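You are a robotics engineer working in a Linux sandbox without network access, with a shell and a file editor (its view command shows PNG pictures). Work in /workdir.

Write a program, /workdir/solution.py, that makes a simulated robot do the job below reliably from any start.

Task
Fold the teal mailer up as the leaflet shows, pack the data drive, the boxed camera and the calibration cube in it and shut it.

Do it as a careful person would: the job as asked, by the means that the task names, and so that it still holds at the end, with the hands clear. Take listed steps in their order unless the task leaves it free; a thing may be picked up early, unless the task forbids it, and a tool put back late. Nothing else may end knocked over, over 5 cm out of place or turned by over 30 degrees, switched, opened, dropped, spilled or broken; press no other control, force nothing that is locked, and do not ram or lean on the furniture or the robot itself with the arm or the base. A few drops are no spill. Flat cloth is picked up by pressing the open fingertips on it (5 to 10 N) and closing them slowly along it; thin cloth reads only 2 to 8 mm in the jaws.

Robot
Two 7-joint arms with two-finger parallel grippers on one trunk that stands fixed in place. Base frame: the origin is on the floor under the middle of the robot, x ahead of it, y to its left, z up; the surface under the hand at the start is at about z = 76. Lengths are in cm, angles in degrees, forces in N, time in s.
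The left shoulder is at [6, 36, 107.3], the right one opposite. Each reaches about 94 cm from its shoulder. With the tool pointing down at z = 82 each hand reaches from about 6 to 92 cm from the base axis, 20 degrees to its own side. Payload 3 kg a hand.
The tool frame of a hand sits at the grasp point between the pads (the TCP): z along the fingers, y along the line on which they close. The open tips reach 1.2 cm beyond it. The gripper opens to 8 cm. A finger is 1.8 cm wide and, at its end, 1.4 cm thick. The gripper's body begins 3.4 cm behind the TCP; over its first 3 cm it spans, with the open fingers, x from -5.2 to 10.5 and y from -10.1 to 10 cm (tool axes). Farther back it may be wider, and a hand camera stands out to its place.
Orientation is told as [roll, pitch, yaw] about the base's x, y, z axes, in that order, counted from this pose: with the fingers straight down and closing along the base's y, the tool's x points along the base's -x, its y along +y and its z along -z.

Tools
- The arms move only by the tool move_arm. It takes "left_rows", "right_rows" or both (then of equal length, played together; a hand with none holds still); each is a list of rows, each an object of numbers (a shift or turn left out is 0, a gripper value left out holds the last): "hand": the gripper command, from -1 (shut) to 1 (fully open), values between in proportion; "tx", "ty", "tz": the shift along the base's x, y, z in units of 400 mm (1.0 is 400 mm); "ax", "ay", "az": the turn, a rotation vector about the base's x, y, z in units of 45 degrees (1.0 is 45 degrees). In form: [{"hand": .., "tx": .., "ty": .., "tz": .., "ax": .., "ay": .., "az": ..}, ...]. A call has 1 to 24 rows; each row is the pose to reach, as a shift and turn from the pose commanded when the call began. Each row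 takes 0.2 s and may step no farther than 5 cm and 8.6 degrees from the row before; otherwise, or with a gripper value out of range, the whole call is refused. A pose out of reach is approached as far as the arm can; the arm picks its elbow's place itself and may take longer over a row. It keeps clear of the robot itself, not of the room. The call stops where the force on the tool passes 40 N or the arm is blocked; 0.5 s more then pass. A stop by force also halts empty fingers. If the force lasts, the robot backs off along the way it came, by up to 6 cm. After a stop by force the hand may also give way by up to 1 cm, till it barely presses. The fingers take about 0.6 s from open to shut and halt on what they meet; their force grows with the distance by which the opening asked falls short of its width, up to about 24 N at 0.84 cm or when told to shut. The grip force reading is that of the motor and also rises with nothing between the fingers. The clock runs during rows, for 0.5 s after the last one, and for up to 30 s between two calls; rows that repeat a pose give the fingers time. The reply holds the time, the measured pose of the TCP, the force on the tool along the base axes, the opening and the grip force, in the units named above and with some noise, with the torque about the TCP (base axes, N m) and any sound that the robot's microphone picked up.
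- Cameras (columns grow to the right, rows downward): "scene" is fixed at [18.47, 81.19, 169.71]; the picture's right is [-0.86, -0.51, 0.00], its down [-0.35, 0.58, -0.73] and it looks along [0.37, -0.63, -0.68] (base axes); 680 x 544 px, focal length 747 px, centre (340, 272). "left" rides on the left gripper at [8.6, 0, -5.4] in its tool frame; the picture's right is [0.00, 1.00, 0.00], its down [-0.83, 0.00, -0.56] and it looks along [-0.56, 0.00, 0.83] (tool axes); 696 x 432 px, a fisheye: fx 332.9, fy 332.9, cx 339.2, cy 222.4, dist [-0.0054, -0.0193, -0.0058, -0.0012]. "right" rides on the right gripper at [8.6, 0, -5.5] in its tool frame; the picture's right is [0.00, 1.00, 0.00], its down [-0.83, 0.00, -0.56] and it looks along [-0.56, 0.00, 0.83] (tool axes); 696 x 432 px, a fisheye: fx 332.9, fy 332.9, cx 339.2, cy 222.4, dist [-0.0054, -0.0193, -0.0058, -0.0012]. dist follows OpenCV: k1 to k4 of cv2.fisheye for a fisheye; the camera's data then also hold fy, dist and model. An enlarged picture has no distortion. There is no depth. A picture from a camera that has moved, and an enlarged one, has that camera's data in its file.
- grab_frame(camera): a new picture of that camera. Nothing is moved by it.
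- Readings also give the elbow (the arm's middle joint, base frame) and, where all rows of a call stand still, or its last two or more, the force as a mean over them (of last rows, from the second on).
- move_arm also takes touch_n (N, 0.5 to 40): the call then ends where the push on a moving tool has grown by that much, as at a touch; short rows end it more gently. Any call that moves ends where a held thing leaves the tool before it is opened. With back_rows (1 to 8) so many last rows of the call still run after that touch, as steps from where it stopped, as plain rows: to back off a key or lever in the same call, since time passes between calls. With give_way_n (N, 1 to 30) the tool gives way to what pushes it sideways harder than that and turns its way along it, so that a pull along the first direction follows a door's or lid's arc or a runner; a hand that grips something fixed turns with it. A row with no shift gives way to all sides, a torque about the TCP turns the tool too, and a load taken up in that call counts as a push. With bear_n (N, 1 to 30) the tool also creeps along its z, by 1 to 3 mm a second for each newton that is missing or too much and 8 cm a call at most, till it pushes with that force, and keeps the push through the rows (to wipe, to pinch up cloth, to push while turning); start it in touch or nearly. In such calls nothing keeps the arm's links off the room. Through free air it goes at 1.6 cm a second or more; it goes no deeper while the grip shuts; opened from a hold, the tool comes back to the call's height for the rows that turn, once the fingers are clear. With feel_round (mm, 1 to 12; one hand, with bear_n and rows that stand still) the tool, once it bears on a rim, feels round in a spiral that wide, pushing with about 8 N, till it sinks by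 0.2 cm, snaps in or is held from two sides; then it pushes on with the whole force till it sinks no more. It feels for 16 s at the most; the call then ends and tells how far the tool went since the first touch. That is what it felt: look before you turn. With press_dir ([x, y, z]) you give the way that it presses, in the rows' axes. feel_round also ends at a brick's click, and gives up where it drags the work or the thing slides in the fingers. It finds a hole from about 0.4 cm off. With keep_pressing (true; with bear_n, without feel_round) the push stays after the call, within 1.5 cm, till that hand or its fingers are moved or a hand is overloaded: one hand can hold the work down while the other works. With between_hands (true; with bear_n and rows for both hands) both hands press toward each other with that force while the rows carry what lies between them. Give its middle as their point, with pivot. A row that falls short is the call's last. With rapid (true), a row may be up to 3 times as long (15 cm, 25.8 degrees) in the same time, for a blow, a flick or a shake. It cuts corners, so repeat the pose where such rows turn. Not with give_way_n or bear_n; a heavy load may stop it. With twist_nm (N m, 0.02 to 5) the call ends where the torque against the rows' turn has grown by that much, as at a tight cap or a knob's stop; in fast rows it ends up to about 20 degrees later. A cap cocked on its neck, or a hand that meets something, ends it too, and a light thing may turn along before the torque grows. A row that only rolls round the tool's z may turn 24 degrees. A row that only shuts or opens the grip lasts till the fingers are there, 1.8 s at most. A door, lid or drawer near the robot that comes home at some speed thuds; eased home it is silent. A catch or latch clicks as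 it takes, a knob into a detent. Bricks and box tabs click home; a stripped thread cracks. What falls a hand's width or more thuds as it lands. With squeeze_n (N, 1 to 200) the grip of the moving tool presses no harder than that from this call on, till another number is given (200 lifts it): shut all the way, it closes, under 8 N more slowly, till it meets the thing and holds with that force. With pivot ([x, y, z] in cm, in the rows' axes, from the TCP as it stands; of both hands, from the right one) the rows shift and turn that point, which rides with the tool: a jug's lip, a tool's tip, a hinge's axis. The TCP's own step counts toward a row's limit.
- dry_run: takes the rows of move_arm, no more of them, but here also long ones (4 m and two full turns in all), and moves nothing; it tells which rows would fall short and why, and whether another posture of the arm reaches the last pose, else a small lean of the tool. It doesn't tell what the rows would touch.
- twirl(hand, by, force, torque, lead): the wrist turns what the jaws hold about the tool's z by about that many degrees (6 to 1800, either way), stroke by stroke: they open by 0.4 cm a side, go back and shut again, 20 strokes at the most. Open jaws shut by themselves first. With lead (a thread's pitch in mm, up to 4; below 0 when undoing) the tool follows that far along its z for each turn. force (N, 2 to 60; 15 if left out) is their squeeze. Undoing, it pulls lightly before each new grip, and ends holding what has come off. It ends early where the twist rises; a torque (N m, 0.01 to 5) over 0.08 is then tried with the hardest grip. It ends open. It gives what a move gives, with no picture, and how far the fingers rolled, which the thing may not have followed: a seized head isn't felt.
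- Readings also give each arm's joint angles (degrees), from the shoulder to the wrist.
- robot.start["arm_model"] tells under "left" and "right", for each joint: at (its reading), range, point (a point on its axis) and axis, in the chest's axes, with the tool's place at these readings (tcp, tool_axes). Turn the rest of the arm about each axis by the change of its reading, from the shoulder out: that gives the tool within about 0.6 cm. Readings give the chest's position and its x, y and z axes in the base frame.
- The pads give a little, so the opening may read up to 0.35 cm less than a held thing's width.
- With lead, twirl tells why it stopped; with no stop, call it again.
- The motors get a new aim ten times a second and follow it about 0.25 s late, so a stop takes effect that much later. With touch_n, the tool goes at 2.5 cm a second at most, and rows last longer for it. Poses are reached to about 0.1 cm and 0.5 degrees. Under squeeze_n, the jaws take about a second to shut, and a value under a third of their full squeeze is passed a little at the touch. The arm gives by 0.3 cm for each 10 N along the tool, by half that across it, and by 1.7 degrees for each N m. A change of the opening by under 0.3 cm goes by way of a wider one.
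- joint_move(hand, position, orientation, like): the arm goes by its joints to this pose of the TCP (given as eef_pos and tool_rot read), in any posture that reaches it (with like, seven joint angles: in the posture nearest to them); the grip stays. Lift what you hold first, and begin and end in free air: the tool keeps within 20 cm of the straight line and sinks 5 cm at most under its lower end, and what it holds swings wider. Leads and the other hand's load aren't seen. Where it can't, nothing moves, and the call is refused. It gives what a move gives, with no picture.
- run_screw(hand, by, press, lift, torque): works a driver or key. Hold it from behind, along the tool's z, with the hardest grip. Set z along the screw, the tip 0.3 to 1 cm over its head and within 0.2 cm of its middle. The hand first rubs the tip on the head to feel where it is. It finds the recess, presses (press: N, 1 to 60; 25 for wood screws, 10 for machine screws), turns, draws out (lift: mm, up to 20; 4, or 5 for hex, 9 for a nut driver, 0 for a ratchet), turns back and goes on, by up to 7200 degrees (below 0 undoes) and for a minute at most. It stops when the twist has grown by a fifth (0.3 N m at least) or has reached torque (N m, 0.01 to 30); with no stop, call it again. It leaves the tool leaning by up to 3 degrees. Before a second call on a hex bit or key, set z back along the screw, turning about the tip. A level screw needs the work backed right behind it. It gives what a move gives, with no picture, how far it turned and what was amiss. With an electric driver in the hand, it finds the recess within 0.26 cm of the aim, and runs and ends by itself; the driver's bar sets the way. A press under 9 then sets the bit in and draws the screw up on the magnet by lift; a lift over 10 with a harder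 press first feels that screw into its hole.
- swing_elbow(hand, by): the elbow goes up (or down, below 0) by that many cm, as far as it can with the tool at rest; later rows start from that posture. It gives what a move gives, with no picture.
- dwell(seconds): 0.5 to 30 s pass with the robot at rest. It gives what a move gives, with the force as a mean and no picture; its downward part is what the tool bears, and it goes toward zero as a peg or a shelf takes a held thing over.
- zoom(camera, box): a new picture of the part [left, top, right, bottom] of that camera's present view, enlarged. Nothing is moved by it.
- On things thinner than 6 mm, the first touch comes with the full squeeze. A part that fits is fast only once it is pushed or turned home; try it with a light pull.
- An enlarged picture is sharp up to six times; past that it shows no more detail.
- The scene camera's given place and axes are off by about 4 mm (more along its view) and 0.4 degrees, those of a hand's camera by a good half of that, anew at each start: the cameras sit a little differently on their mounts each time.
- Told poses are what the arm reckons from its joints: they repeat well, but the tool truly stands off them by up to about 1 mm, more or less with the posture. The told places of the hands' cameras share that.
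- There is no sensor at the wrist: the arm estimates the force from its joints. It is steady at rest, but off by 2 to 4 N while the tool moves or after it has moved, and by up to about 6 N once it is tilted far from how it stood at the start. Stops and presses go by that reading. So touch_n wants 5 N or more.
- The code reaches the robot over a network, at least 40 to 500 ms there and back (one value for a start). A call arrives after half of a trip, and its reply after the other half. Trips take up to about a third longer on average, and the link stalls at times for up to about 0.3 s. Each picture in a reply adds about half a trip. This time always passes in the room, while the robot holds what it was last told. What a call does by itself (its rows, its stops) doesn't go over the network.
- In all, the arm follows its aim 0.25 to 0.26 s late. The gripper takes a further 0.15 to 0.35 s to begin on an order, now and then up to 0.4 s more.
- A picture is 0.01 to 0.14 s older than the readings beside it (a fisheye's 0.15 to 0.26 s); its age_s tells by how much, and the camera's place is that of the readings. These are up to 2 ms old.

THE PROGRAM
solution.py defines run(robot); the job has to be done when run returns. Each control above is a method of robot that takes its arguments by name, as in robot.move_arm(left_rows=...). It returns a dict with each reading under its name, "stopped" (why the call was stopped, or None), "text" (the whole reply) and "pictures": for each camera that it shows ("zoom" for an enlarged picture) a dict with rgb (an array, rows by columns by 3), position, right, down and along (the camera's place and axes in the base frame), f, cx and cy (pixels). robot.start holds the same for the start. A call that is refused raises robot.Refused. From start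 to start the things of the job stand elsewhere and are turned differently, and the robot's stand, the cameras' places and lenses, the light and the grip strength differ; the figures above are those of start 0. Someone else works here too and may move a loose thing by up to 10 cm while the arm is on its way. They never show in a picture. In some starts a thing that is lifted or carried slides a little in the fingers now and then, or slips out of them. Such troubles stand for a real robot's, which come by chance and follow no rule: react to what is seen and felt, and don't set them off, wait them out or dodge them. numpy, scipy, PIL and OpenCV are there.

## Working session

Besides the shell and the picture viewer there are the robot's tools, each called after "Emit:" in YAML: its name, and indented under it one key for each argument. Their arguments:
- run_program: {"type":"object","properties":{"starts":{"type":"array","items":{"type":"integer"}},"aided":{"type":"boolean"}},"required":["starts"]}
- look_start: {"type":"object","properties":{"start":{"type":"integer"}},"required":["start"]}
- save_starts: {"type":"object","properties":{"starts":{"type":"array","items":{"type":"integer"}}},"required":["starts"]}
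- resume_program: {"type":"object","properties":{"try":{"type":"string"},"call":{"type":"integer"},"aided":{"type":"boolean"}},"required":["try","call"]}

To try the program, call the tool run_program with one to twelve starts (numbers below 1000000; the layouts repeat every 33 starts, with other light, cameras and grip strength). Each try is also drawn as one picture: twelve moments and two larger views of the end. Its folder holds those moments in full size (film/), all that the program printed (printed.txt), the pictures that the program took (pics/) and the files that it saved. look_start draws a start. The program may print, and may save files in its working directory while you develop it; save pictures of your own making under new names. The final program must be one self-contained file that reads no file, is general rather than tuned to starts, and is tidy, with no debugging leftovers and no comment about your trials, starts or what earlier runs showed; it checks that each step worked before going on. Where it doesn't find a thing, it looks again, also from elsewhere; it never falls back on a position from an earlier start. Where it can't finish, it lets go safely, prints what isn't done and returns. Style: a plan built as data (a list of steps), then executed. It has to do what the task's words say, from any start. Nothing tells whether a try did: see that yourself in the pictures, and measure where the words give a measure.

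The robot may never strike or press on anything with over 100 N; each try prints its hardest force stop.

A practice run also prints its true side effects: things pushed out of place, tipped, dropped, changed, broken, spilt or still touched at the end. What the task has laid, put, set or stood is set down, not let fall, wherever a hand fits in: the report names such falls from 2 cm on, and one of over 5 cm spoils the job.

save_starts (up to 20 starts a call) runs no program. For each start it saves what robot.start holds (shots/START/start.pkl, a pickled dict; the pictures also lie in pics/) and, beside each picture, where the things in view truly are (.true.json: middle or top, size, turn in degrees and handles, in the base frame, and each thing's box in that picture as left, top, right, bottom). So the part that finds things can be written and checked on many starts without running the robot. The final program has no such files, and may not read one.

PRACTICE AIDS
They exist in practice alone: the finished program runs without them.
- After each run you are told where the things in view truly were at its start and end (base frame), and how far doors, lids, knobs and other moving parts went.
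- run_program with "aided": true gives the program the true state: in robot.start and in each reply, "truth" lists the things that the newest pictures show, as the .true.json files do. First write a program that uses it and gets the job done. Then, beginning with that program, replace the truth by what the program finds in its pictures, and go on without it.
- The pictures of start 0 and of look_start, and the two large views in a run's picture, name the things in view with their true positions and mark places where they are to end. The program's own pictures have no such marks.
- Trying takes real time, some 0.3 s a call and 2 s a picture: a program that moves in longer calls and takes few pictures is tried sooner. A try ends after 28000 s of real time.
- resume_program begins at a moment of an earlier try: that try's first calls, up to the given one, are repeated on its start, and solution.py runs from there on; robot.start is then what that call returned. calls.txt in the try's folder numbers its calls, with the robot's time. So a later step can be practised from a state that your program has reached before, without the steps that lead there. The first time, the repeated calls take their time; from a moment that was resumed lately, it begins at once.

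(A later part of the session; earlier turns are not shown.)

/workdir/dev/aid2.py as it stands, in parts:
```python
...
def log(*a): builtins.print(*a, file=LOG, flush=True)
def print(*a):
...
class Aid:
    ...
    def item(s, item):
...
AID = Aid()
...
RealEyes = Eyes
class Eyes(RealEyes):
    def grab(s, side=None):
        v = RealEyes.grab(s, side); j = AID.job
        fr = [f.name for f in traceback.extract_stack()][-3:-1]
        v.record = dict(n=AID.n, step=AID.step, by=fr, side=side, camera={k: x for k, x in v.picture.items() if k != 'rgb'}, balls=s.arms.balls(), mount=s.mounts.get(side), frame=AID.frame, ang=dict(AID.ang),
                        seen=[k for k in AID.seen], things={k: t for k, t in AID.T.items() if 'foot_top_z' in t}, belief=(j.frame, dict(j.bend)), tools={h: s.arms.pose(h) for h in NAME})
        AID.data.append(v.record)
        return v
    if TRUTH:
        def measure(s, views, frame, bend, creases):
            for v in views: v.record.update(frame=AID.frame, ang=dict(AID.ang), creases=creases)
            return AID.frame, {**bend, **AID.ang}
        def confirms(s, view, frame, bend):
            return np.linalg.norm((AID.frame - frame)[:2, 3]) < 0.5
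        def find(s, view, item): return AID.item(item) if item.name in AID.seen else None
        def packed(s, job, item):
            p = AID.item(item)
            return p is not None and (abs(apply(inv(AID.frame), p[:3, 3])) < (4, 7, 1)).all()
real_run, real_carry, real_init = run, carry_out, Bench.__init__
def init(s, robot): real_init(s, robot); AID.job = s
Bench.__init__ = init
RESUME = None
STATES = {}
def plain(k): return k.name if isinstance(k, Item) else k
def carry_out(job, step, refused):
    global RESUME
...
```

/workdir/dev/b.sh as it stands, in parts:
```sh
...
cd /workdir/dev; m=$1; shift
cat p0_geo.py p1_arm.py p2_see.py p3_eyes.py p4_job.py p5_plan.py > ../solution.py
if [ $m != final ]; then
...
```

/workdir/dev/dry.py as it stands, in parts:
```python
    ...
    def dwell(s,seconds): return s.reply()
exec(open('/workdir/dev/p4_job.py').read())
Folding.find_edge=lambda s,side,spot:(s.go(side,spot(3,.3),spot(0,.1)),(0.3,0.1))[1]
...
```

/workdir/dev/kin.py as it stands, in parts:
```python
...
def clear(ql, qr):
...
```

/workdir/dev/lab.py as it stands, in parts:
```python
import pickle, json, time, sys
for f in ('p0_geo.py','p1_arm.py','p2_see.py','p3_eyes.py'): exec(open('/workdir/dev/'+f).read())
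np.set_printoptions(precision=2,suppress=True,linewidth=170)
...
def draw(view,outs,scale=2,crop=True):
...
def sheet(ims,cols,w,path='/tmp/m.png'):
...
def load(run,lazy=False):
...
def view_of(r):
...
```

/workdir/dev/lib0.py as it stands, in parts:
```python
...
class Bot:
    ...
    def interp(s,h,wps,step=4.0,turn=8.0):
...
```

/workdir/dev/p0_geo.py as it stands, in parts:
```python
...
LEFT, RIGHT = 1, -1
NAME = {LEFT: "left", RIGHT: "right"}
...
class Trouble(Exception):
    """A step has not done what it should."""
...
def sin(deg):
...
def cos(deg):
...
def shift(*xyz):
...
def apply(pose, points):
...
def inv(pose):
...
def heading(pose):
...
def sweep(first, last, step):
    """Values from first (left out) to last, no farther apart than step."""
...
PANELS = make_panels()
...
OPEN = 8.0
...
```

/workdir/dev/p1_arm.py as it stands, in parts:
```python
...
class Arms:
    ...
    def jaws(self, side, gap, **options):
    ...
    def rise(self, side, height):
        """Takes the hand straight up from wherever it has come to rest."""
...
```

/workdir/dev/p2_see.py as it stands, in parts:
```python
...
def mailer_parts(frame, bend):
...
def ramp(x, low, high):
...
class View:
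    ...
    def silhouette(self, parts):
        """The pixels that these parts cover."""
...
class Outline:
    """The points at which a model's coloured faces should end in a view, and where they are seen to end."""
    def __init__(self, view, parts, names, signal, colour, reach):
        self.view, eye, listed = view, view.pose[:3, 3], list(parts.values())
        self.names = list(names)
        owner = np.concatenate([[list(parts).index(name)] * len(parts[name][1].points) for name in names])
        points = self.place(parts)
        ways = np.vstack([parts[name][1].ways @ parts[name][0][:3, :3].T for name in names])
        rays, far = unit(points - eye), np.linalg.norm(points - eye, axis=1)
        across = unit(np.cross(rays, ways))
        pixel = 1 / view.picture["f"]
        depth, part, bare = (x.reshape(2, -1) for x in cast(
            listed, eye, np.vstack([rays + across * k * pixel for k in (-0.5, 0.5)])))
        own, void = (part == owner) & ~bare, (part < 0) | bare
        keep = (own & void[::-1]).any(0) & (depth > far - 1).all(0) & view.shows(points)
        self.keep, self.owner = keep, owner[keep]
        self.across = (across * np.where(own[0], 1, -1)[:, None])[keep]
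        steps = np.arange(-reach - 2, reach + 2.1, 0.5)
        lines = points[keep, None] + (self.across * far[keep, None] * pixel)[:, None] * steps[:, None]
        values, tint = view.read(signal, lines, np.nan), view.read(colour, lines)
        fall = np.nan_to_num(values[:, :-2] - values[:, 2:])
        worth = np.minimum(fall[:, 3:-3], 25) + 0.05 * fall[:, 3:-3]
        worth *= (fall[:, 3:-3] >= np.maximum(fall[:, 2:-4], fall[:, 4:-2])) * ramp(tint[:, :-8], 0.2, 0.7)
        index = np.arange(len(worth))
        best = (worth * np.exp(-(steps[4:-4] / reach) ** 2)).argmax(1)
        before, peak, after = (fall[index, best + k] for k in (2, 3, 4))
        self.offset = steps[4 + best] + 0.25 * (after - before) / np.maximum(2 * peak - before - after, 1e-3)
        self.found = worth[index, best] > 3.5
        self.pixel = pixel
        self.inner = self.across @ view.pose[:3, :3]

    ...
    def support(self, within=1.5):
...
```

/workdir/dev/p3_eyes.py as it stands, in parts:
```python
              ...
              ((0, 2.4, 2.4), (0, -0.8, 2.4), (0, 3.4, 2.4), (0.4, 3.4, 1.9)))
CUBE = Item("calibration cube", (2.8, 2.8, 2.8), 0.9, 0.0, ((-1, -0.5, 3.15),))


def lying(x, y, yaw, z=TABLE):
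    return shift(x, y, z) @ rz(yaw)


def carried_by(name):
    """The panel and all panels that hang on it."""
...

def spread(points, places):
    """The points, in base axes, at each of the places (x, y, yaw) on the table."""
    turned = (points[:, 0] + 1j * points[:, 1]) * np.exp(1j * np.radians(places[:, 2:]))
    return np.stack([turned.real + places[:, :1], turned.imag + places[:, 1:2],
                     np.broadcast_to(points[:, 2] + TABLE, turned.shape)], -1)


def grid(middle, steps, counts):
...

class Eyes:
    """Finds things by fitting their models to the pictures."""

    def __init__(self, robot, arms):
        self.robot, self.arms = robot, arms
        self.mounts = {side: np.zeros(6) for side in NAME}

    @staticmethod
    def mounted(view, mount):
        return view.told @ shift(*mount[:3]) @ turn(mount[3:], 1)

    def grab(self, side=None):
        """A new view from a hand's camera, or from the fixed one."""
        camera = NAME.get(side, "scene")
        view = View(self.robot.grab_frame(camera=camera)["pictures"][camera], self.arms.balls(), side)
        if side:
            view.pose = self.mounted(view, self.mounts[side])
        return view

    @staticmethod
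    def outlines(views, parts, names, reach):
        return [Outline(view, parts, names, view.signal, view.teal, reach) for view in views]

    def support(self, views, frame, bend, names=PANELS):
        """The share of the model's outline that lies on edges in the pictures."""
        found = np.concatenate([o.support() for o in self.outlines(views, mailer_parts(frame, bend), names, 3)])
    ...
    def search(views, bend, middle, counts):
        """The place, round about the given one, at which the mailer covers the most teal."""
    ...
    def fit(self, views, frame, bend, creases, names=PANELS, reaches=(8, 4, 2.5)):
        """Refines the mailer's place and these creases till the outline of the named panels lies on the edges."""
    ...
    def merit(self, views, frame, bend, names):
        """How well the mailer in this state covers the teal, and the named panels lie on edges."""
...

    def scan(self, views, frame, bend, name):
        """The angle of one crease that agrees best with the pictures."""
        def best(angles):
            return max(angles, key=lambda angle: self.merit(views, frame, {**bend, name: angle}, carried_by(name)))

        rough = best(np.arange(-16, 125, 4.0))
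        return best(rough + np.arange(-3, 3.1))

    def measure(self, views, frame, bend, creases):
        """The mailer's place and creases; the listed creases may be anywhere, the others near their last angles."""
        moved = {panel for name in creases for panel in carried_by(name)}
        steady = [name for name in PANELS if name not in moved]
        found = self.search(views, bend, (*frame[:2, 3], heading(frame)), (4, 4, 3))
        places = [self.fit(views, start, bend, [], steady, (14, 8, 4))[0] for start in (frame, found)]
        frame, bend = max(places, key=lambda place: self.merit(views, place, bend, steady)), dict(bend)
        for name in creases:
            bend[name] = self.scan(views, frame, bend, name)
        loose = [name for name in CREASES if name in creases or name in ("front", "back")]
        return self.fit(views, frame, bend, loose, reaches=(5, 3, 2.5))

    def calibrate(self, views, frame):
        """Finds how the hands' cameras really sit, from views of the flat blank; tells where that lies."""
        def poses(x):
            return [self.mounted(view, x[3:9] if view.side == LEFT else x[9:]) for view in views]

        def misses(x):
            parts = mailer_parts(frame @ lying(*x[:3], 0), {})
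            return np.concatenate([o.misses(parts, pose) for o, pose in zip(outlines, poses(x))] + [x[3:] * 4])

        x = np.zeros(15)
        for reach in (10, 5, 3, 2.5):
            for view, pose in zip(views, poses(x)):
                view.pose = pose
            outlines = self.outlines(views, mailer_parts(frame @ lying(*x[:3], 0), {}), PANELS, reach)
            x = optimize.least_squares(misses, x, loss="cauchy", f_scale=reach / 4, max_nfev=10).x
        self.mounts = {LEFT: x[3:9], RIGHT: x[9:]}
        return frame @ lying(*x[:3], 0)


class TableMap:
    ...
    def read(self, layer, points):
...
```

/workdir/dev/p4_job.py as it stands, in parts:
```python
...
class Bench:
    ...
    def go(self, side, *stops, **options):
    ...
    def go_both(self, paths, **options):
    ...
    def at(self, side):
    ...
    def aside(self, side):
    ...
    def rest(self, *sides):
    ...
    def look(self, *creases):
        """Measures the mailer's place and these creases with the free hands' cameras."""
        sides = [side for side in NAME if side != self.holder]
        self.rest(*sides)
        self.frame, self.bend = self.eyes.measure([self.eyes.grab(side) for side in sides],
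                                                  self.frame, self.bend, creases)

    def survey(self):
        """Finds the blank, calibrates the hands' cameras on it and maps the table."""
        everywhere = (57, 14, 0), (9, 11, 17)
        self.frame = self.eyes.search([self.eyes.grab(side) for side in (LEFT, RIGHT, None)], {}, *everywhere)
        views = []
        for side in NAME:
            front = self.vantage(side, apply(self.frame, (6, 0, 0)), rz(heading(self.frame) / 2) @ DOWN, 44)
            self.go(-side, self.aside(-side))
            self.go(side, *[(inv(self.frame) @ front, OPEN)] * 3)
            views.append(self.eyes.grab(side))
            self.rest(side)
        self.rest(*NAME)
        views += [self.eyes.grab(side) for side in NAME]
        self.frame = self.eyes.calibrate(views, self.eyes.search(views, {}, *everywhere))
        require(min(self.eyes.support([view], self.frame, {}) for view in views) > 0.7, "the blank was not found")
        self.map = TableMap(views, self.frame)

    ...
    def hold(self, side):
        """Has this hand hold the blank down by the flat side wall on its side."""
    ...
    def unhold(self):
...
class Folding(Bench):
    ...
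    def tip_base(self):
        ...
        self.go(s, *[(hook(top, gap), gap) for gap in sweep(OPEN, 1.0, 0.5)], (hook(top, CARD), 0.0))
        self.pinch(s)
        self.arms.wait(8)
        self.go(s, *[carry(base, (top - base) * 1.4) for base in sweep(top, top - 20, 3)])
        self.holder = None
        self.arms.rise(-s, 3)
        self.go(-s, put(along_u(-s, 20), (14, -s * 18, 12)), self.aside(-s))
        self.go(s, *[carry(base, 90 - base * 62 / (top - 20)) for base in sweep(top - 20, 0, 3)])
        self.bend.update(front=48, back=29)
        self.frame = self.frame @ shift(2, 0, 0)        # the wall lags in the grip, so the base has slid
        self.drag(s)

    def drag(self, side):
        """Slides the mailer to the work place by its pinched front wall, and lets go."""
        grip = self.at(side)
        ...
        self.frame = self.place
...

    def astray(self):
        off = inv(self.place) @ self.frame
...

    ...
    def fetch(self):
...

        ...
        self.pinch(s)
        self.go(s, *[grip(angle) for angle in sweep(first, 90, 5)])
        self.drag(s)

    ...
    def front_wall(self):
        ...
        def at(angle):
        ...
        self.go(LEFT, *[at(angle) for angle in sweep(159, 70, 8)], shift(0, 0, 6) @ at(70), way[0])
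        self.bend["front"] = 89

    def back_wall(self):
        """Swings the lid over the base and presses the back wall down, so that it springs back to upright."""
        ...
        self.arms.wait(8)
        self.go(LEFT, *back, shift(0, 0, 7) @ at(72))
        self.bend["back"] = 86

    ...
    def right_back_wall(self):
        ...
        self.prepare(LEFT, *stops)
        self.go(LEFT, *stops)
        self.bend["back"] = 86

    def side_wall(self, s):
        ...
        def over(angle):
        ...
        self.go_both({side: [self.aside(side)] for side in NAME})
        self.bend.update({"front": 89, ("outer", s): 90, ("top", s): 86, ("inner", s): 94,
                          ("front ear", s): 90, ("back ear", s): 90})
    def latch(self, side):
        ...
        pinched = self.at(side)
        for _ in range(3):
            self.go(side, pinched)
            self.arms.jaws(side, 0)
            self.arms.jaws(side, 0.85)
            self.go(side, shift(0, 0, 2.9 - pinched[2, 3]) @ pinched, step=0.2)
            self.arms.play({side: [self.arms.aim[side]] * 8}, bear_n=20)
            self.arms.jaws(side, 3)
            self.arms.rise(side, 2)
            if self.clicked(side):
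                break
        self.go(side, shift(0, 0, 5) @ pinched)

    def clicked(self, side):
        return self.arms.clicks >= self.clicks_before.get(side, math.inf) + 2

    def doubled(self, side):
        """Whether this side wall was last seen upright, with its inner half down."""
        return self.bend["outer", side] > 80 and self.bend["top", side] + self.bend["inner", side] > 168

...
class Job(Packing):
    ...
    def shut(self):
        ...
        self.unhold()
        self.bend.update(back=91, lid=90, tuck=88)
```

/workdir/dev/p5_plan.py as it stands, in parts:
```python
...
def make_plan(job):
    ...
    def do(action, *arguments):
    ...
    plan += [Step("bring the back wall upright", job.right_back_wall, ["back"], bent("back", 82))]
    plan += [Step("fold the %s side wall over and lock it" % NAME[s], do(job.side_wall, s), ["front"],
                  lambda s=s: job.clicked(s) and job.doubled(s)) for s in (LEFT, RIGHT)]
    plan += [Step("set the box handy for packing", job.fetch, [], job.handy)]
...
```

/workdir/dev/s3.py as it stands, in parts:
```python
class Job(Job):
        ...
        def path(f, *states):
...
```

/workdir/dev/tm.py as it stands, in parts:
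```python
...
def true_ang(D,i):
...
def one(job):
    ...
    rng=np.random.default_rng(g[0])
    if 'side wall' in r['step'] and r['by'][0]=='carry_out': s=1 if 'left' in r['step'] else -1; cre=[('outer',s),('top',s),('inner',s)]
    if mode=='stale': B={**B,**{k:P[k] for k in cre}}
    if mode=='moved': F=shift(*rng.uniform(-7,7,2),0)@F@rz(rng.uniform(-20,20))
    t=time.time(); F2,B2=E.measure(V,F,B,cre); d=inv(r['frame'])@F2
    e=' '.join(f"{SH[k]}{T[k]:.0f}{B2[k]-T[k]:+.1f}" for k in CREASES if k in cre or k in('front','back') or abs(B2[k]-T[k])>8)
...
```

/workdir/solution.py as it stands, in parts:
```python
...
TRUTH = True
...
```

```bash
cd /workdir/dev; python - <<'EOF'
p=open('p4_job.py').read()
p=p.replace('''        self.bend.update(front=48, back=29)
        self.frame = self.frame @ shift(2, 0, 0)        # the wall lags in the grip, so the base has slid
        self.drag(s)''','''        self.bend["back"] = 29
        self.drag(s, 48)''')
old=p[p.index("    def drag(self, side):"):p.index("    def astray")]
new='''    def drag(self, side, set_angle):
        """Slides the mailer to the work place by its pinched front wall, and lets that spring back to its set."""
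        grip, springy = self.at(side), set_angle < 70
        self.go(side, shift(0, 0, 0.3) @ grip)
        self.frame, self.bend["front"] = self.place, 89
        self.go_both({side: [shift(0, 0, 0.3) @ grip], -side: [self.aside(-side)]}, step=1.0, swing=2.5)
        self.go(side, grip)
        if springy:
            self.hold(-side)
        self.arms.jaws(side, OPEN if springy else 4)
        self.bend["front"] = set_angle
        self.arms.rise(side, 8)
        self.go(side, self.aside(side))

'''
p=p.replace(old,new)
p=p.replace('''sweep(first, 90, 5)])
        self.drag(s)''','''sweep(first, 90, 5)])
        self.drag(s, self.bend["front"])''')
p=p.replace('''        self.go(LEFT, *back, shift(0, 0, 7) @ at(72))
        self.bend["back"] = 86''','''        self.go(LEFT, *back, shift(0, 0, 7) @ at(72))
        self.bend.update({"back": 88, ("back ear", LEFT): -14, ("back ear", RIGHT): -14})''')
p=p.replace('''        self.bend["front"] = 89

    def back_wall''','''        self.bend["front"] = 85

    def back_wall''')
p=p.replace('''        self.go(LEFT, *stops)
        self.bend["back"] = 86''','''        self.go(LEFT, *stops)
        self.bend["back"] = 88''')
p=p.replace('''self.bend.update({"front": 89, ("outer", s): 90,''','''self.bend.update({"front": 88, "back": 86, ("outer", s): 90,''')
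p=p.replace("self.bend.update(back=91, lid=90, tuck=88)","self.bend.update(back=91, lid=91, tuck=88)")
open('p4_job.py','w').write(p)

p=open('p3_eyes.py').read()
old=p[p.index("    def scan("):p.index("    def measure(")]
new='''    def scan(self, views, frame, bend, name):
        """The angle of one crease: about the expected one, unless another agrees clearly better with the pictures."""
        def best(angles):
            return max((self.merit(views, frame, {**bend, name: angle}, carried_by(name))
                        - min(12, 0.1 * (angle - bend[name]) ** 2), angle) for angle in angles)

        near = np.arange(-3, 3.1)
        return max(best(bend[name] + near), best(best(np.arange(-16, 125, 4.0))[1] + near))[1]

'''
p=p.replace(old,new)
p=p.replace('''    def calibrate(self''','''    @staticmethod
    def confirms(view, frame, bend):
        """Whether the mailer covers clearly less teal at no place round about than where it is believed to be."""
        def cover(place):
            return cv2.sumElems(view.mailer * view.silhouette(mailer_parts(place, bend)))[0]

        near = max(cover(frame @ shift(*way, 0)) for way in grid((0, 0), (0.5, 0.5), (1, 1)))
        far = max(cover(frame @ shift(*way, 0)) for way in grid((0, 0), (1.6, 1.6), (1, 1)) if way.any())
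        return near > far and near > 0.6 * view.silhouette(mailer_parts(frame, bend)).sum()

    def calibrate(self''')
open('p3_eyes.py','w').write(p)

p=open('p5_plan.py').read()
p=p.replace('''do(job.side_wall, s), ["front"],
''','''do(job.side_wall, s),
                  [("outer", s), ("top", s), ("inner", s)], ''').replace("s)],                   lambda","s)], lambda")
open('p5_plan.py','w').write(p)
EOF
grep -n "side wall" -A1 p5_plan.py
export OMP_NUM_THREADS=1; R="060_start2 061_start1 061_start6 061_start15"; for m in asis stale moved; do echo == $m; python tm.py $m bad $R; done
cat > tc.py <<'EOF'
from tm import *
for run in sys.argv[1:]:
    D=load(run)
    for i,r in enumerate(D):
        if r['by'][1]!='glance': continue
        v=view_of(r); B=true_ang(D,i); F=r['frame']; rng=np.random.default_rng(i)
        def tr(d):
            a=rng.uniform(0,360); return Eyes.confirms(v,F@shift(d*cos(a),d*sin(a),0),B)
        m=v.silhouette(mailer_parts(F,B))
        print(run[-7:],i,r['by'][0],round(float((v.mailer*m).sum()/m.sum()),2),[sum(tr(d) for _ in range(6)) for d in (0.2,0.6,1.2,2,4,8)],end='  ')
    print()
EOF
python tc.py 061_start15 061_start1
```

```text
26:    plan += [Step("fold the %s side wall over and lock it" % NAME[s], do(job.side_wall, s),
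27-                  [("outer", s), ("top", s), ("inner", s)], lambda s=s: job.clicked(s) and job.doubled(s)) for s in (LEFT, RIGHT)]
== asis
_start2 [27, 28] fold the left side wal d0.02,-0.12,0.5 F88+0.1 B86+2.3 Lo90+1.1 Lt86-45.5 Li93+1.4 sup0.53 1.4s <<<
_start2 [30, 31] fold the right side wa d0.06,-0.14,0.2 F88-0.6 B86-0.1 Ro90+22.0 Rt80-80.8 Ri99-99.7 sup0.72 1.4s <<<
_start2 [33, 34] fold the right side wa d0.08,-0.07,0.0 F88-0.4 B86-0.1 Ro90+1.1 Rt86-4.9 Ri94+5.5 sup0.84 1.3s <<<
_start1 [30, 31] fold the right side wa d-0.01,-0.04,-0.3 F88-0.6 B86-0.0 Ro90+0.9 Rt83-43.8 Ri96-2.2 sup0.82 1.4s <<<
_start1 [38, 39] pack the boxed camera  d-0.10,0.07,0.1 F88+2.5 B86-1.5 sup0.83 0.6s <<<
_start6 [8, 9] break the creases of t d-0.22,-0.04,-0.4 F49+15.7 B30-19.9 sup0.79 1.5s <<<
start15 [8, 9] break the creases of t d-0.50,0.12,-0.4 F48+18.6 B29-21.7 sup0.80 1.5s <<<
start15 [30, 31] fold the right side wa d-0.07,0.11,-0.2 F88-0.4 B86-0.2 Ro90+0.4 Rt88-50.8 Ri92-82.9 sup0.76 1.4s <<<
start15 [52, 53] shut the lid with the  d-0.13,0.19,-0.1 F88+1.4 B91+0.8 Lid91-4.1 T88-0.5 sup0.87 1.3s <<<
9 of 54
== stale
_start2 [12] stand the back wall up d-11.13,-1.30,40.0 F83+0.8 B88-56.6 Rbe-14+13.9 sup0.08 0.7s <<<
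_start2 [27, 28] fold the left side wal d0.06,-0.11,0.3 F88-0.5 B86+2.5 Lo90+20.6 Lt86-85.5 Li93-92.3 sup0.44 1.5s <<<
_start2 [30, 31] fold the right side wa d0.06,-0.14,0.2 F88-0.6 B86-0.1 Ro90+22.0 Rt80-80.8 Ri99-99.7 sup0.72 1.5s <<<
_start2 [33, 34] fold the right side wa d0.08,-0.07,0.0 F88-0.4 B86-0.1 Ro90+1.1 Rt86-4.9 Ri94+5.5 sup0.84 1.5s <<<
_start1 [27, 28] fold the left side wal d-0.03,-0.11,-0.3 F88+0.2 B86-0.9 Lo90+19.6 Lt86-84.7 Li94-92.3 sup0.70 1.5s <<<
_start1 [30, 31] fold the right side wa d-0.03,-0.06,-0.3 F88-0.5 B86-0.1 Ro90+25.6 Rt83-84.7 Ri96-103.9 sup0.70 1.3s <<<
_start1 [38, 39] pack the boxed camera  d-0.10,0.07,0.1 F88+2.5 B86-1.5 sup0.83 0.5s <<<
_start6 [8, 9] break the creases of t d-0.22,-0.04,-0.4 F49+15.7 B30-19.9 sup0.79 1.4s <<<
start15 [8, 9] break the creases of t d-0.50,0.12,-0.4 F48+18.6 B29-21.7 sup0.80 1.4s <<<
start15 [27, 28] fold the left side wal d-0.03,0.14,-0.6 F88-0.7 B86+2.1 Lo90+20.4 Lt88-87.6 Li92-90.7 sup0.47 1.4s <<<
start15 [30, 31] fold the right side wa d-0.09,0.07,-0.2 F88-0.3 B86-0.2 Ro90+21.3 Rt88-88.1 Ri92-92.0 sup0.70 1.4s <<<
start15 [52, 53] shut the lid with the  d-0.13,0.19,-0.1 F88+1.4 B91+0.8 Lid91+26.6 T88-49.0 sup0.91 1.2s <<<
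12 of 54
== moved
_start2 [16] fold the right back ea d1.42,0.27,-4.5 F81-7.1 B78+2.1 Rbe89-1.7 sup0.30 0.7s <<<
_start2 [30, 31] fold the right side wa d0.06,-0.14,0.2 F88-0.6 B86-0.1 Ro90+22.0 Rt80-80.8 Ri99-99.7 sup0.72 1.3s <<<
_start2 [33, 34] fold the right side wa d0.08,-0.07,0.0 F88-0.4 B86-0.1 Ro90+1.1 Rt86-4.9 Ri94+5.5 sup0.84 1.3s <<<
_start1 [16] fold the right back ea d1.41,0.41,-5.7 F82-5.0 B77+1.9 Rbe89-1.8 sup0.28 0.7s <<<
_start1 [30, 31] fold the right side wa d-0.01,-0.04,-0.3 F88-0.6 B86-0.0 Ro90+0.9 Rt83-43.8 Ri96-2.2 sup0.82 1.3s <<<
_start1 [38, 39] pack the boxed camera  d-0.10,0.07,0.1 F88+2.5 B86-1.5 sup0.83 0.5s <<<
_start6 [8, 9] break the creases of t d-0.22,-0.04,-0.4 F49+15.7 B30-19.9 sup0.79 1.3s <<<
start15 [8, 9] break the creases of t d-0.50,0.12,-0.4 F48+18.6 B29-21.7 sup0.80 1.3s <<<
start15 [30, 31] fold the right side wa d-0.07,0.11,-0.2 F88-0.4 B86-0.2 Ro90+0.4 Rt88-50.8 Ri92-82.9 sup0.76 1.3s <<<
start15 [52, 53] shut the lid with the  d-0.13,0.19,-0.1 F88+1.4 B91+0.8 Lid91-4.1 T88-0.5 sup0.87 1.1s <<<
10 of 54
start15 7 press 0.93 [np.int64(6), np.int64(6), np.int64(4), 0, 0, 0]  start15 10 press 0.65 [np.int64(6), np.int64(3), np.int64(1), np.int64(2), 0, 0]  start15 15 press 0.93 [np.int64(6), np.int64(6), np.int64(2), 0, 0, 0]  start15 20 press 0.9 [np.int64(6), np.int64(6), np.int64(3), 0, 0, 0]  start15 26 side_wall 0.87 [np.int64(6), np.int64(6), np.int64(4), 0, 0, 0]  start15 29 side_wall 0.82 [np.int64(6), np.int64(6), np.int64(5), 0, 0, 0]  start15 44 wing 0.33 [np.int64(0), np.int64(0), np.int64(0), 0, np.int64(0), 0]  start15 47 wing 0.41 [np.int64(0), np.int64(0), np.int64(0), np.int64(0), 0, 0]  start15 50 hold_box 0.9 [np.int64(6), np.int64(6), np.int64(4), 0, 0, 0]  
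_start1 7 press 0.94 [np.int64(6), np.int64(6), np.int64(2), 0, 0, 0]  _start1 10 press 0.87 [np.int64(6), np.int64(6), np.int64(4), 0, 0, 0]  _start1 15 press 0.93 [np.int64(6), np.int64(6), np.int64(2), 0, 0, 0]  _start1 20 press 0.92 [np.int64(6), np.int64(6), np.int64(5), 0, 0, 0]  _start1 26 side_wall 0.84 [np.int64(6), np.int64(6), np.int64(2), 0, 0, 0]  _start1 29 side_wall 0.81 [np.int64(6), np.int64(6), np.int64(5), 0, 0, 0]  _start1 40 fetch 0.75 [np.int64(6), np.int64(6), np.int64(4), 0, 0, 0]  
```

```bash
cd /workdir/dev; python - <<'EOF'
p=open('p3_eyes.py').read()
old=p[p.index("    def measure("):p.index("    @staticmethod\n    def confirms")]
new='''    def settle(self, views, frame, bend, creases):
        """The mailer's state, from a fair guess of its place; the listed creases may be at any angle."""
        moved = {panel for name in creases for panel in carried_by(name)}
        frame, _ = self.fit(views, frame, bend, [], [name for name in PANELS if name not in moved], (14, 8, 4))
        bend, loose = dict(bend), list(dict.fromkeys([*creases, "back", "front"]))
        for name in loose:
            bend[name] = self.scan(views, frame, bend, name)
        loose += [("outer", s) for s in NAME if ("outer", s) not in loose]
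        return self.fit(views, frame, bend, loose, reaches=(6, 3, 2.5))

    def measure(self, views, frame, bend, creases):
        """The mailer's place and creases, or None if no state of it agrees with the pictures."""
        states = [self.settle(views, frame, bend, creases)]
        for guess in range(4):
            if self.support(views, *states[-1]) > 0.7:
                break
            start = states[-1] if guess % 2 else (frame, bend)
            if guess != 1:
                start = self.search(views, start[1], (*frame[:2, 3], heading(frame)), (6, 6, 5)), start[1]
            states.append(self.settle(views, *start, creases))
        best = max(states, key=lambda state: self.merit(views, *state, PANELS))
        return best if self.support(views, *best) > 0.5 else None

'''
p=p.replace(old,new)
p=p.replace("        return near > far and near > 0.6 * view.silhouette(mailer_parts(frame, bend)).sum()","        return near > max(far, 0)")
open('p3_eyes.py','w').write(p)
p=open('p2_see.py').read()
p=p.replace('''        values, tint = view.read(signal, lines, np.nan), view.read(colour, lines)''','''        values, tint, hue = view.read(signal, lines, np.nan), view.read(colour, lines), view.read(view.cool, lines)''')
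p=p.replace('''        index = np.arange(len(worth))
        best''','''        worth *= ramp(hue[:, :-8] - np.minimum(hue[:, 6:-2], hue[:, 8:]), 0.05, 0.2)
        index = np.arange(len(worth))
        best''')
open('p2_see.py','w').write(p)
p=open('tm.py').read()
p=p.replace("F2,B2=E.measure(V,F,B,cre);","F2,B2=E.measure(V,F,B,cre) or (F@shift(99,0,0),B);")
p=p.replace("    rng=np","    if r['by'][0]=='carry_out' and 'break the' in r['step'] and run[:3]=='061' and run[-1]!='1': return False,'rocked'\n    rng=np")
open('tm.py','w').write(p)
EOF
export OMP_NUM_THREADS=1; R="060_start2 061_start1 061_start6 061_start15"; for m in asis stale moved; do echo == $m; python tm.py $m bad $R; done
```

```text
== asis
_start2 [27, 28] fold the left side wal d0.03,-0.11,0.5 F88+0.0 B86-0.6 Lo90+1.2 Lt86-42.8 Li93-60.5 sup0.80 2.1s <<<
_start2 [30, 31] fold the right side wa d0.06,-0.10,0.1 F88-0.6 B86-0.1 Ro90+21.8 Rt80-80.7 Ri99-99.7 sup0.72 2.1s <<<
_start2 [33, 34] fold the right side wa d0.08,-0.05,0.0 F88-0.4 B86-0.1 Ro90+0.9 Rt86-5.0 Ri94+5.5 sup0.83 2.0s <<<
_start1 [27, 28] fold the left side wal d-0.02,-0.12,-0.4 F88+0.0 B86-0.9 Lo90-0.1 Lt86-45.3 Li94+0.3 sup0.85 2.2s <<<
_start1 [30, 31] fold the right side wa d-0.00,0.01,-0.3 F88-0.7 B86-0.0 Ro90+0.4 Rt83-43.2 Ri96-2.1 sup0.77 2.3s <<<
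start15 [27, 28] fold the left side wal d-0.05,0.11,-0.6 F88-0.4 B86-0.8 Lo90-0.4 Lt88-47.4 Li92+2.5 sup0.85 2.3s <<<
start15 [30, 31] fold the right side wa d-0.07,0.04,-0.2 F88-0.3 B86-0.2 Ro90+0.7 Rt88-48.6 Ri92+2.4 sup0.76 2.3s <<<
7 of 54
== stale
_start2 [27, 28] fold the left side wal d0.04,-0.10,0.4 F88-0.4 B86-0.6 Lo90+20.5 Lt86-85.6 Li93-92.0 sup0.73 2.3s <<<
_start2 [30, 31] fold the right side wa d0.06,-0.10,0.1 F88-0.6 B86-0.1 Ro90+21.8 Rt80-80.7 Ri99-99.7 sup0.72 2.2s <<<
_start2 [33, 34] fold the right side wa d0.08,-0.05,0.0 F88-0.4 B86-0.1 Ro90+0.9 Rt86-5.0 Ri94+5.5 sup0.83 2.0s <<<
_start1 [27, 28] fold the left side wal d-0.03,-0.12,-0.4 F88+0.1 B86-0.9 Lo90+9.2 Lt86-85.1 Li94-70.4 sup0.76 2.3s <<<
_start1 [30, 31] fold the right side wa d-0.02,-0.03,-0.3 F88-0.6 B86-0.1 Ro90+27.6 Rt83-86.6 Ri96-106.6 sup0.71 6.9s <<<
start15 [27, 28] fold the left side wal d-0.05,0.12,-0.6 F88-0.5 B86-0.8 Lo90+20.0 Lt88-87.3 Li92-90.3 sup0.77 2.5s <<<
start15 [30, 31] fold the right side wa d-0.10,0.00,-0.3 F88-0.2 B86-0.3 Ro90+22.6 Rt88-88.5 Ri92-93.9 sup0.68 11.6s <<<
start15 [52, 53] shut the lid with the  d-0.15,0.02,-0.1 F88+1.7 B91+0.5 Lid91+35.9 T88-49.0 sup0.83 2.1s <<<
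8 of 54
== moved
_start2 [27, 28] fold the left side wal d0.02,-0.11,0.5 F88-0.0 B86-0.6 Lo90+1.2 Lt86-45.6 Li93+1.4 sup0.83 5.6s <<<
_start2 [30, 31] fold the right side wa d0.06,-0.11,0.1 F88-0.7 B86-0.1 Ro90+21.7 Rt80-80.8 Ri99-99.4 sup0.72 2.3s <<<
_start2 [33, 34] fold the right side wa d0.08,-0.05,0.0 F88-0.4 B86-0.1 Ro90+0.9 Rt86-5.0 Ri94+5.5 sup0.83 2.2s <<<
_start1 [30, 31] fold the right side wa d-0.00,0.01,-0.3 F88-0.6 B86-0.0 Ro90+0.4 Rt83-43.1 Ri96-2.1 sup0.77 2.8s <<<
start15 [30, 31] fold the right side wa d-0.07,0.04,-0.2 F88-0.3 B86-0.2 Ro90+0.7 Rt88-48.6 Ri92+2.4 sup0.76 4.7s <<<
start15 [52, 53] shut the lid with the  d-0.12,0.25,-0.1 F88+1.7 B91+0.8 Lid91-1.2 T88+0.9 sup0.85 2.1s <<<
6 of 54
```

```bash
cd /workdir/dev; cat > /tmp/a.py <<'EOF'
import sys; sys.path.insert(0,'/workdir/dev')
from tm import *
D=load('061_start15'); E=Eyes(None,None); ims=[]
def show(V,F,B,names=PANELS):
    parts=mailer_parts(F,B)
    for v in V:
        im=draw(v,[(Outline(v,parts,names,v.signal,v.teal,4),parts)],4,False); ims.append(im[200:1000,1000:1700])
def prof(V,F,B,name,A):
    for a in A:
        parts=mailer_parts(F,{**B,name:a}); O=E.outlines(V,parts,carried_by(name),4)
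        print(a,round(sum(cv2.sumElems(v.mailer*v.silhouette(parts))[0] for v in V)/25),[(len(o.found),round((o.found*np.exp(-(o.offset/2.5)**2)-.4).sum())) for o in O],end=' | ')
    print()
V=[view_of(D[i]) for i in (30,31)]; F=D[31]['frame']; B=true_ang(D,31); N=carried_by(('top',-1)); show(V,F,B,N)
prof(V,F,B,('top',-1),range(0,120,8))
B['top',-1]=40; show(V,F,B,N)
sheet(ims,4,450)
EOF
python /tmp/a.py
```

```text
0 1273 [(39, -11), (0, 0)] | 8 1273 [(41, -8), (1, 0)] | 16 1276 [(37, -6), (1, 1)] | 24 1276 [(19, 3), (1, 1)] | 32 1279 [(20, 7), (2, 1)] | 40 1281 [(38, 20), (3, 1)] | 48 1281 [(24, 12), (3, 1)] | 56 1281 [(22, 11), (3, 1)] | 64 1281 [(20, 11), (3, 1)] | 72 1281 [(19, 11), (3, 1)] | 80 1281 [(19, 11), (3, 1)] | 88 1281 [(19, 11), (3, 1)] | 96 1281 [(20, 11), (20, 2)] | 104 1263 [(20, 11), (26, -8)] | 112 1244 [(20, 11), (31, -10)] | 
```

View /tmp/m.png

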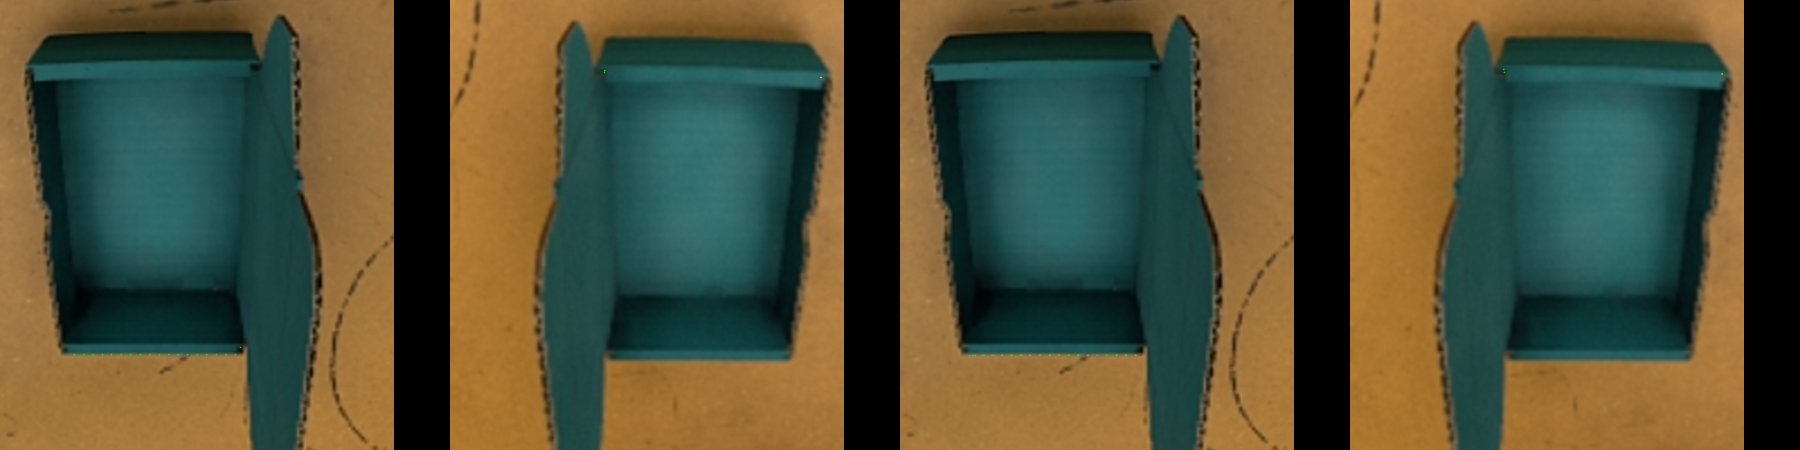

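```bash
cd /workdir/dev; python - <<'EOF'
p=open('p3_eyes.py').read()
p=p.replace('''def spread(points, places):''','''def bent_to(bend, name, angle):
    """These creases with one of them changed; a side wall is upright only when it is doubled over."""
    bend = {**bend, name: angle}
    if name[0] == "outer":
        bend["top", name[1]] = np.interp(angle, (30, 45, 80), (0, 42, 86))
        bend["inner", name[1]] = np.interp(angle, (30, 45, 80), (0, 45, 94))
    return bend


def spread(points, places):''')
p=p.replace('''        """The angle of one crease: about the expected one, unless another agrees clearly better with the pictures."""''','''        """Sets one crease to about the expected angle, unless another agrees clearly better with the pictures."""''')
p=p.replace("self.merit(views, frame, {**bend, name: angle}, carried_by(name))","self.merit(views, frame, bent_to(bend, name, angle), carried_by(name))")
p=p.replace("        return max(best(bend[name] + near), best(best(np.arange(-16, 125, 4.0))[1] + near))[1]","        return bent_to(bend, name, max(best(bend[name] + near), best(best(np.arange(-16, 125, 4.0))[1] + near))[1])")
p=p.replace('''        bend, loose = dict(bend), list(dict.fromkeys([*creases, "back", "front"]))
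        for name in loose:
            bend[name] = self.scan(views, frame, bend, name)''','''        loose = list(dict.fromkeys([*creases, "back", "front"]))
        for name in loose:
            bend = self.scan(views, frame, bend, name)''')
p=p.replace("def lying(","ANYWHERE = (57, 14, 0), (9, 11, 17)        # the middle and the steps to each side of a search of the whole table\n\n\ndef lying(").replace("((-1, -0.5, 3.15),))\n\n\nANY","((-1, -0.5, 3.15),))\nANY")
open('p3_eyes.py','w').write(p)

p=open('p4_job.py').read()
old=p[p.index("        sides = [side for side in NAME if side != self.holder]"):p.index("    def survey")]
new='''        for _ in range(3):
            sides = [side for side in NAME if side != self.holder]
            self.rest(*sides)
            views = [self.eyes.grab(side) for side in sides]
            state = self.eyes.measure(views, self.frame, self.bend, creases)
            if state:
                self.frame, self.bend = state
                return
            if self.holder:
                self.unhold()
            else:
                self.frame = self.eyes.search(views + [self.eyes.grab()], self.bend, *ANYWHERE)
                self.resting.clear()
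        raise Trouble("the mailer was not recognised")

'''
p=p.replace(old,new)
p=p.replace("        everywhere = (57, 14, 0), (9, 11, 17)\n","").replace("*everywhere","*ANYWHERE")
p=p.replace('''        return self.bend["outer", side] > 80 and self.bend["top", side] + self.bend["inner", side] > 168''','''        return self.bend["outer", side] > 82''')
p=p.replace('''        self.bend.update({"front": 88, "back": 86, ("outer", s): 90, ("top", s): 86, ("inner", s): 94,
                          ("front ear", s): 90, ("back ear", s): 90})''','''        self.bend = bent_to(self.bend, ("outer", s), 90)
        self.bend.update({"front": 88, "back": 86, ("front ear", s): 90, ("back ear", s): 90})''')
open('p4_job.py','w').write(p)
p=open('p5_plan.py').read()
p=p.replace('''do(job.side_wall, s),
                  [("outer", s), ("top", s), ("inner", s)], lambda''','''do(job.side_wall, s), [("outer", s)],
                  lambda''')
open('p5_plan.py','w').write(p)
p=open('tm.py').read()
p=p.replace("cre=[('outer',s),('top',s),('inner',s)]","cre=[('outer',s)]")
p=p.replace("    if mode=='stale': B={**B,**{k:P[k] for k in cre}}","    if mode=='stale':\n        for k in cre: B=bent_to(B,k,P[k])")
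open('tm.py','w').write(p)

p=open('aid2.py').read()
old=p[p.index("    if TRUTH:"):p.index("real_run, real_carry")]
new='''    def measure(s, views, frame, bend, creases):
        for v in views: v.record.update(frame=AID.frame, ang=dict(AID.ang), creases=creases)
        if TRUTH: return AID.frame, {**bend, **AID.ang}
        st = RealEyes.measure(s, views, frame, bend, creases)
        if st is None: log('>> MEASURE FAILED')
        return st
    def confirms(s, view, frame, bend):
        ok = RealEyes.confirms(view, frame, bend); d = np.linalg.norm((AID.frame - frame)[:2, 3])
        if ok != (d < 1): log('>> CONFIRMS', ok, 'at', d)
        return d < 1 if TRUTH else ok
    if TRUTH or not hasattr(RealEyes, 'find'):
        def find(s, view, item): return AID.item(item) if item.name in AID.seen else None
        def packed(s, job, item):
            p = AID.item(item)
            return p is not None and (abs(apply(inv(AID.frame), p[:3, 3])) < (4, 7, 1)).all()
'''
p=p.replace(old,new)
open('aid2.py','w').write(p)
EOF
export OMP_NUM_THREADS=1; R="060_start2 061_start1 061_start6 061_start15"; for m in asis stale; do echo == $m; python tm.py $m bad $R; done; ./b.sh own; sed -i 's/^class Eyes:$/class Eyes0:/' dry.py; cat > res.py <<'EOF'
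import sys,glob,re
# compact summary of runs
for run in sorted(sum([glob.glob('/workdir/runs/'+a+'*') for a in sys.argv[1:]],[])):
    L=open(run+'/log.txt').read().split('\n'); out=[]; step=''
    for l in L:
        if l.startswith('====='): step=l[6:]
        if l.startswith('>>'): out.append('   '+l[:210])
        if l.startswith('----') and 'est' in l:
            e=[float(x) for x in re.search(r'err (\S+)',l)[1].split(',')]
            T=dict((k,int(v)) for k,v in re.findall(r'(\w+)=(-?\d+)',l.split('||')[0])); E=dict((k,int(v)) for k,v in re.findall(r'(\w+)=(-?\d+)',l.split('||')[1]))
            bad=[f'{k}{T[k]}/{E.get(k,0)}' for k in T if abs(T[k]-E.get(k,0))>(2 if k=='B' else 9 if k[1:] in('o','t','i') else 5)]
            if max(map(abs,e[:2]))>.28 or abs(e[2])>1 or bad: out.append(f'   ? {step[:26]} {e} {bad}')
            last=l
    print(run.split('/')[-1],re.search(r'at \[.*?\] \S+',last)[0],last[last.find('[('):].replace(' ','') if '[(' in last else ''); print('\n'.join(out))
EOF
```

```text
== asis
0 of 54
== stale
start15 [52, 53] shut the lid with the  d-0.15,0.02,-0.1 F88+1.7 B91+0.5 Lid91+35.9 T88-49.0 sup0.83 1.9s <<<
1 of 54
```

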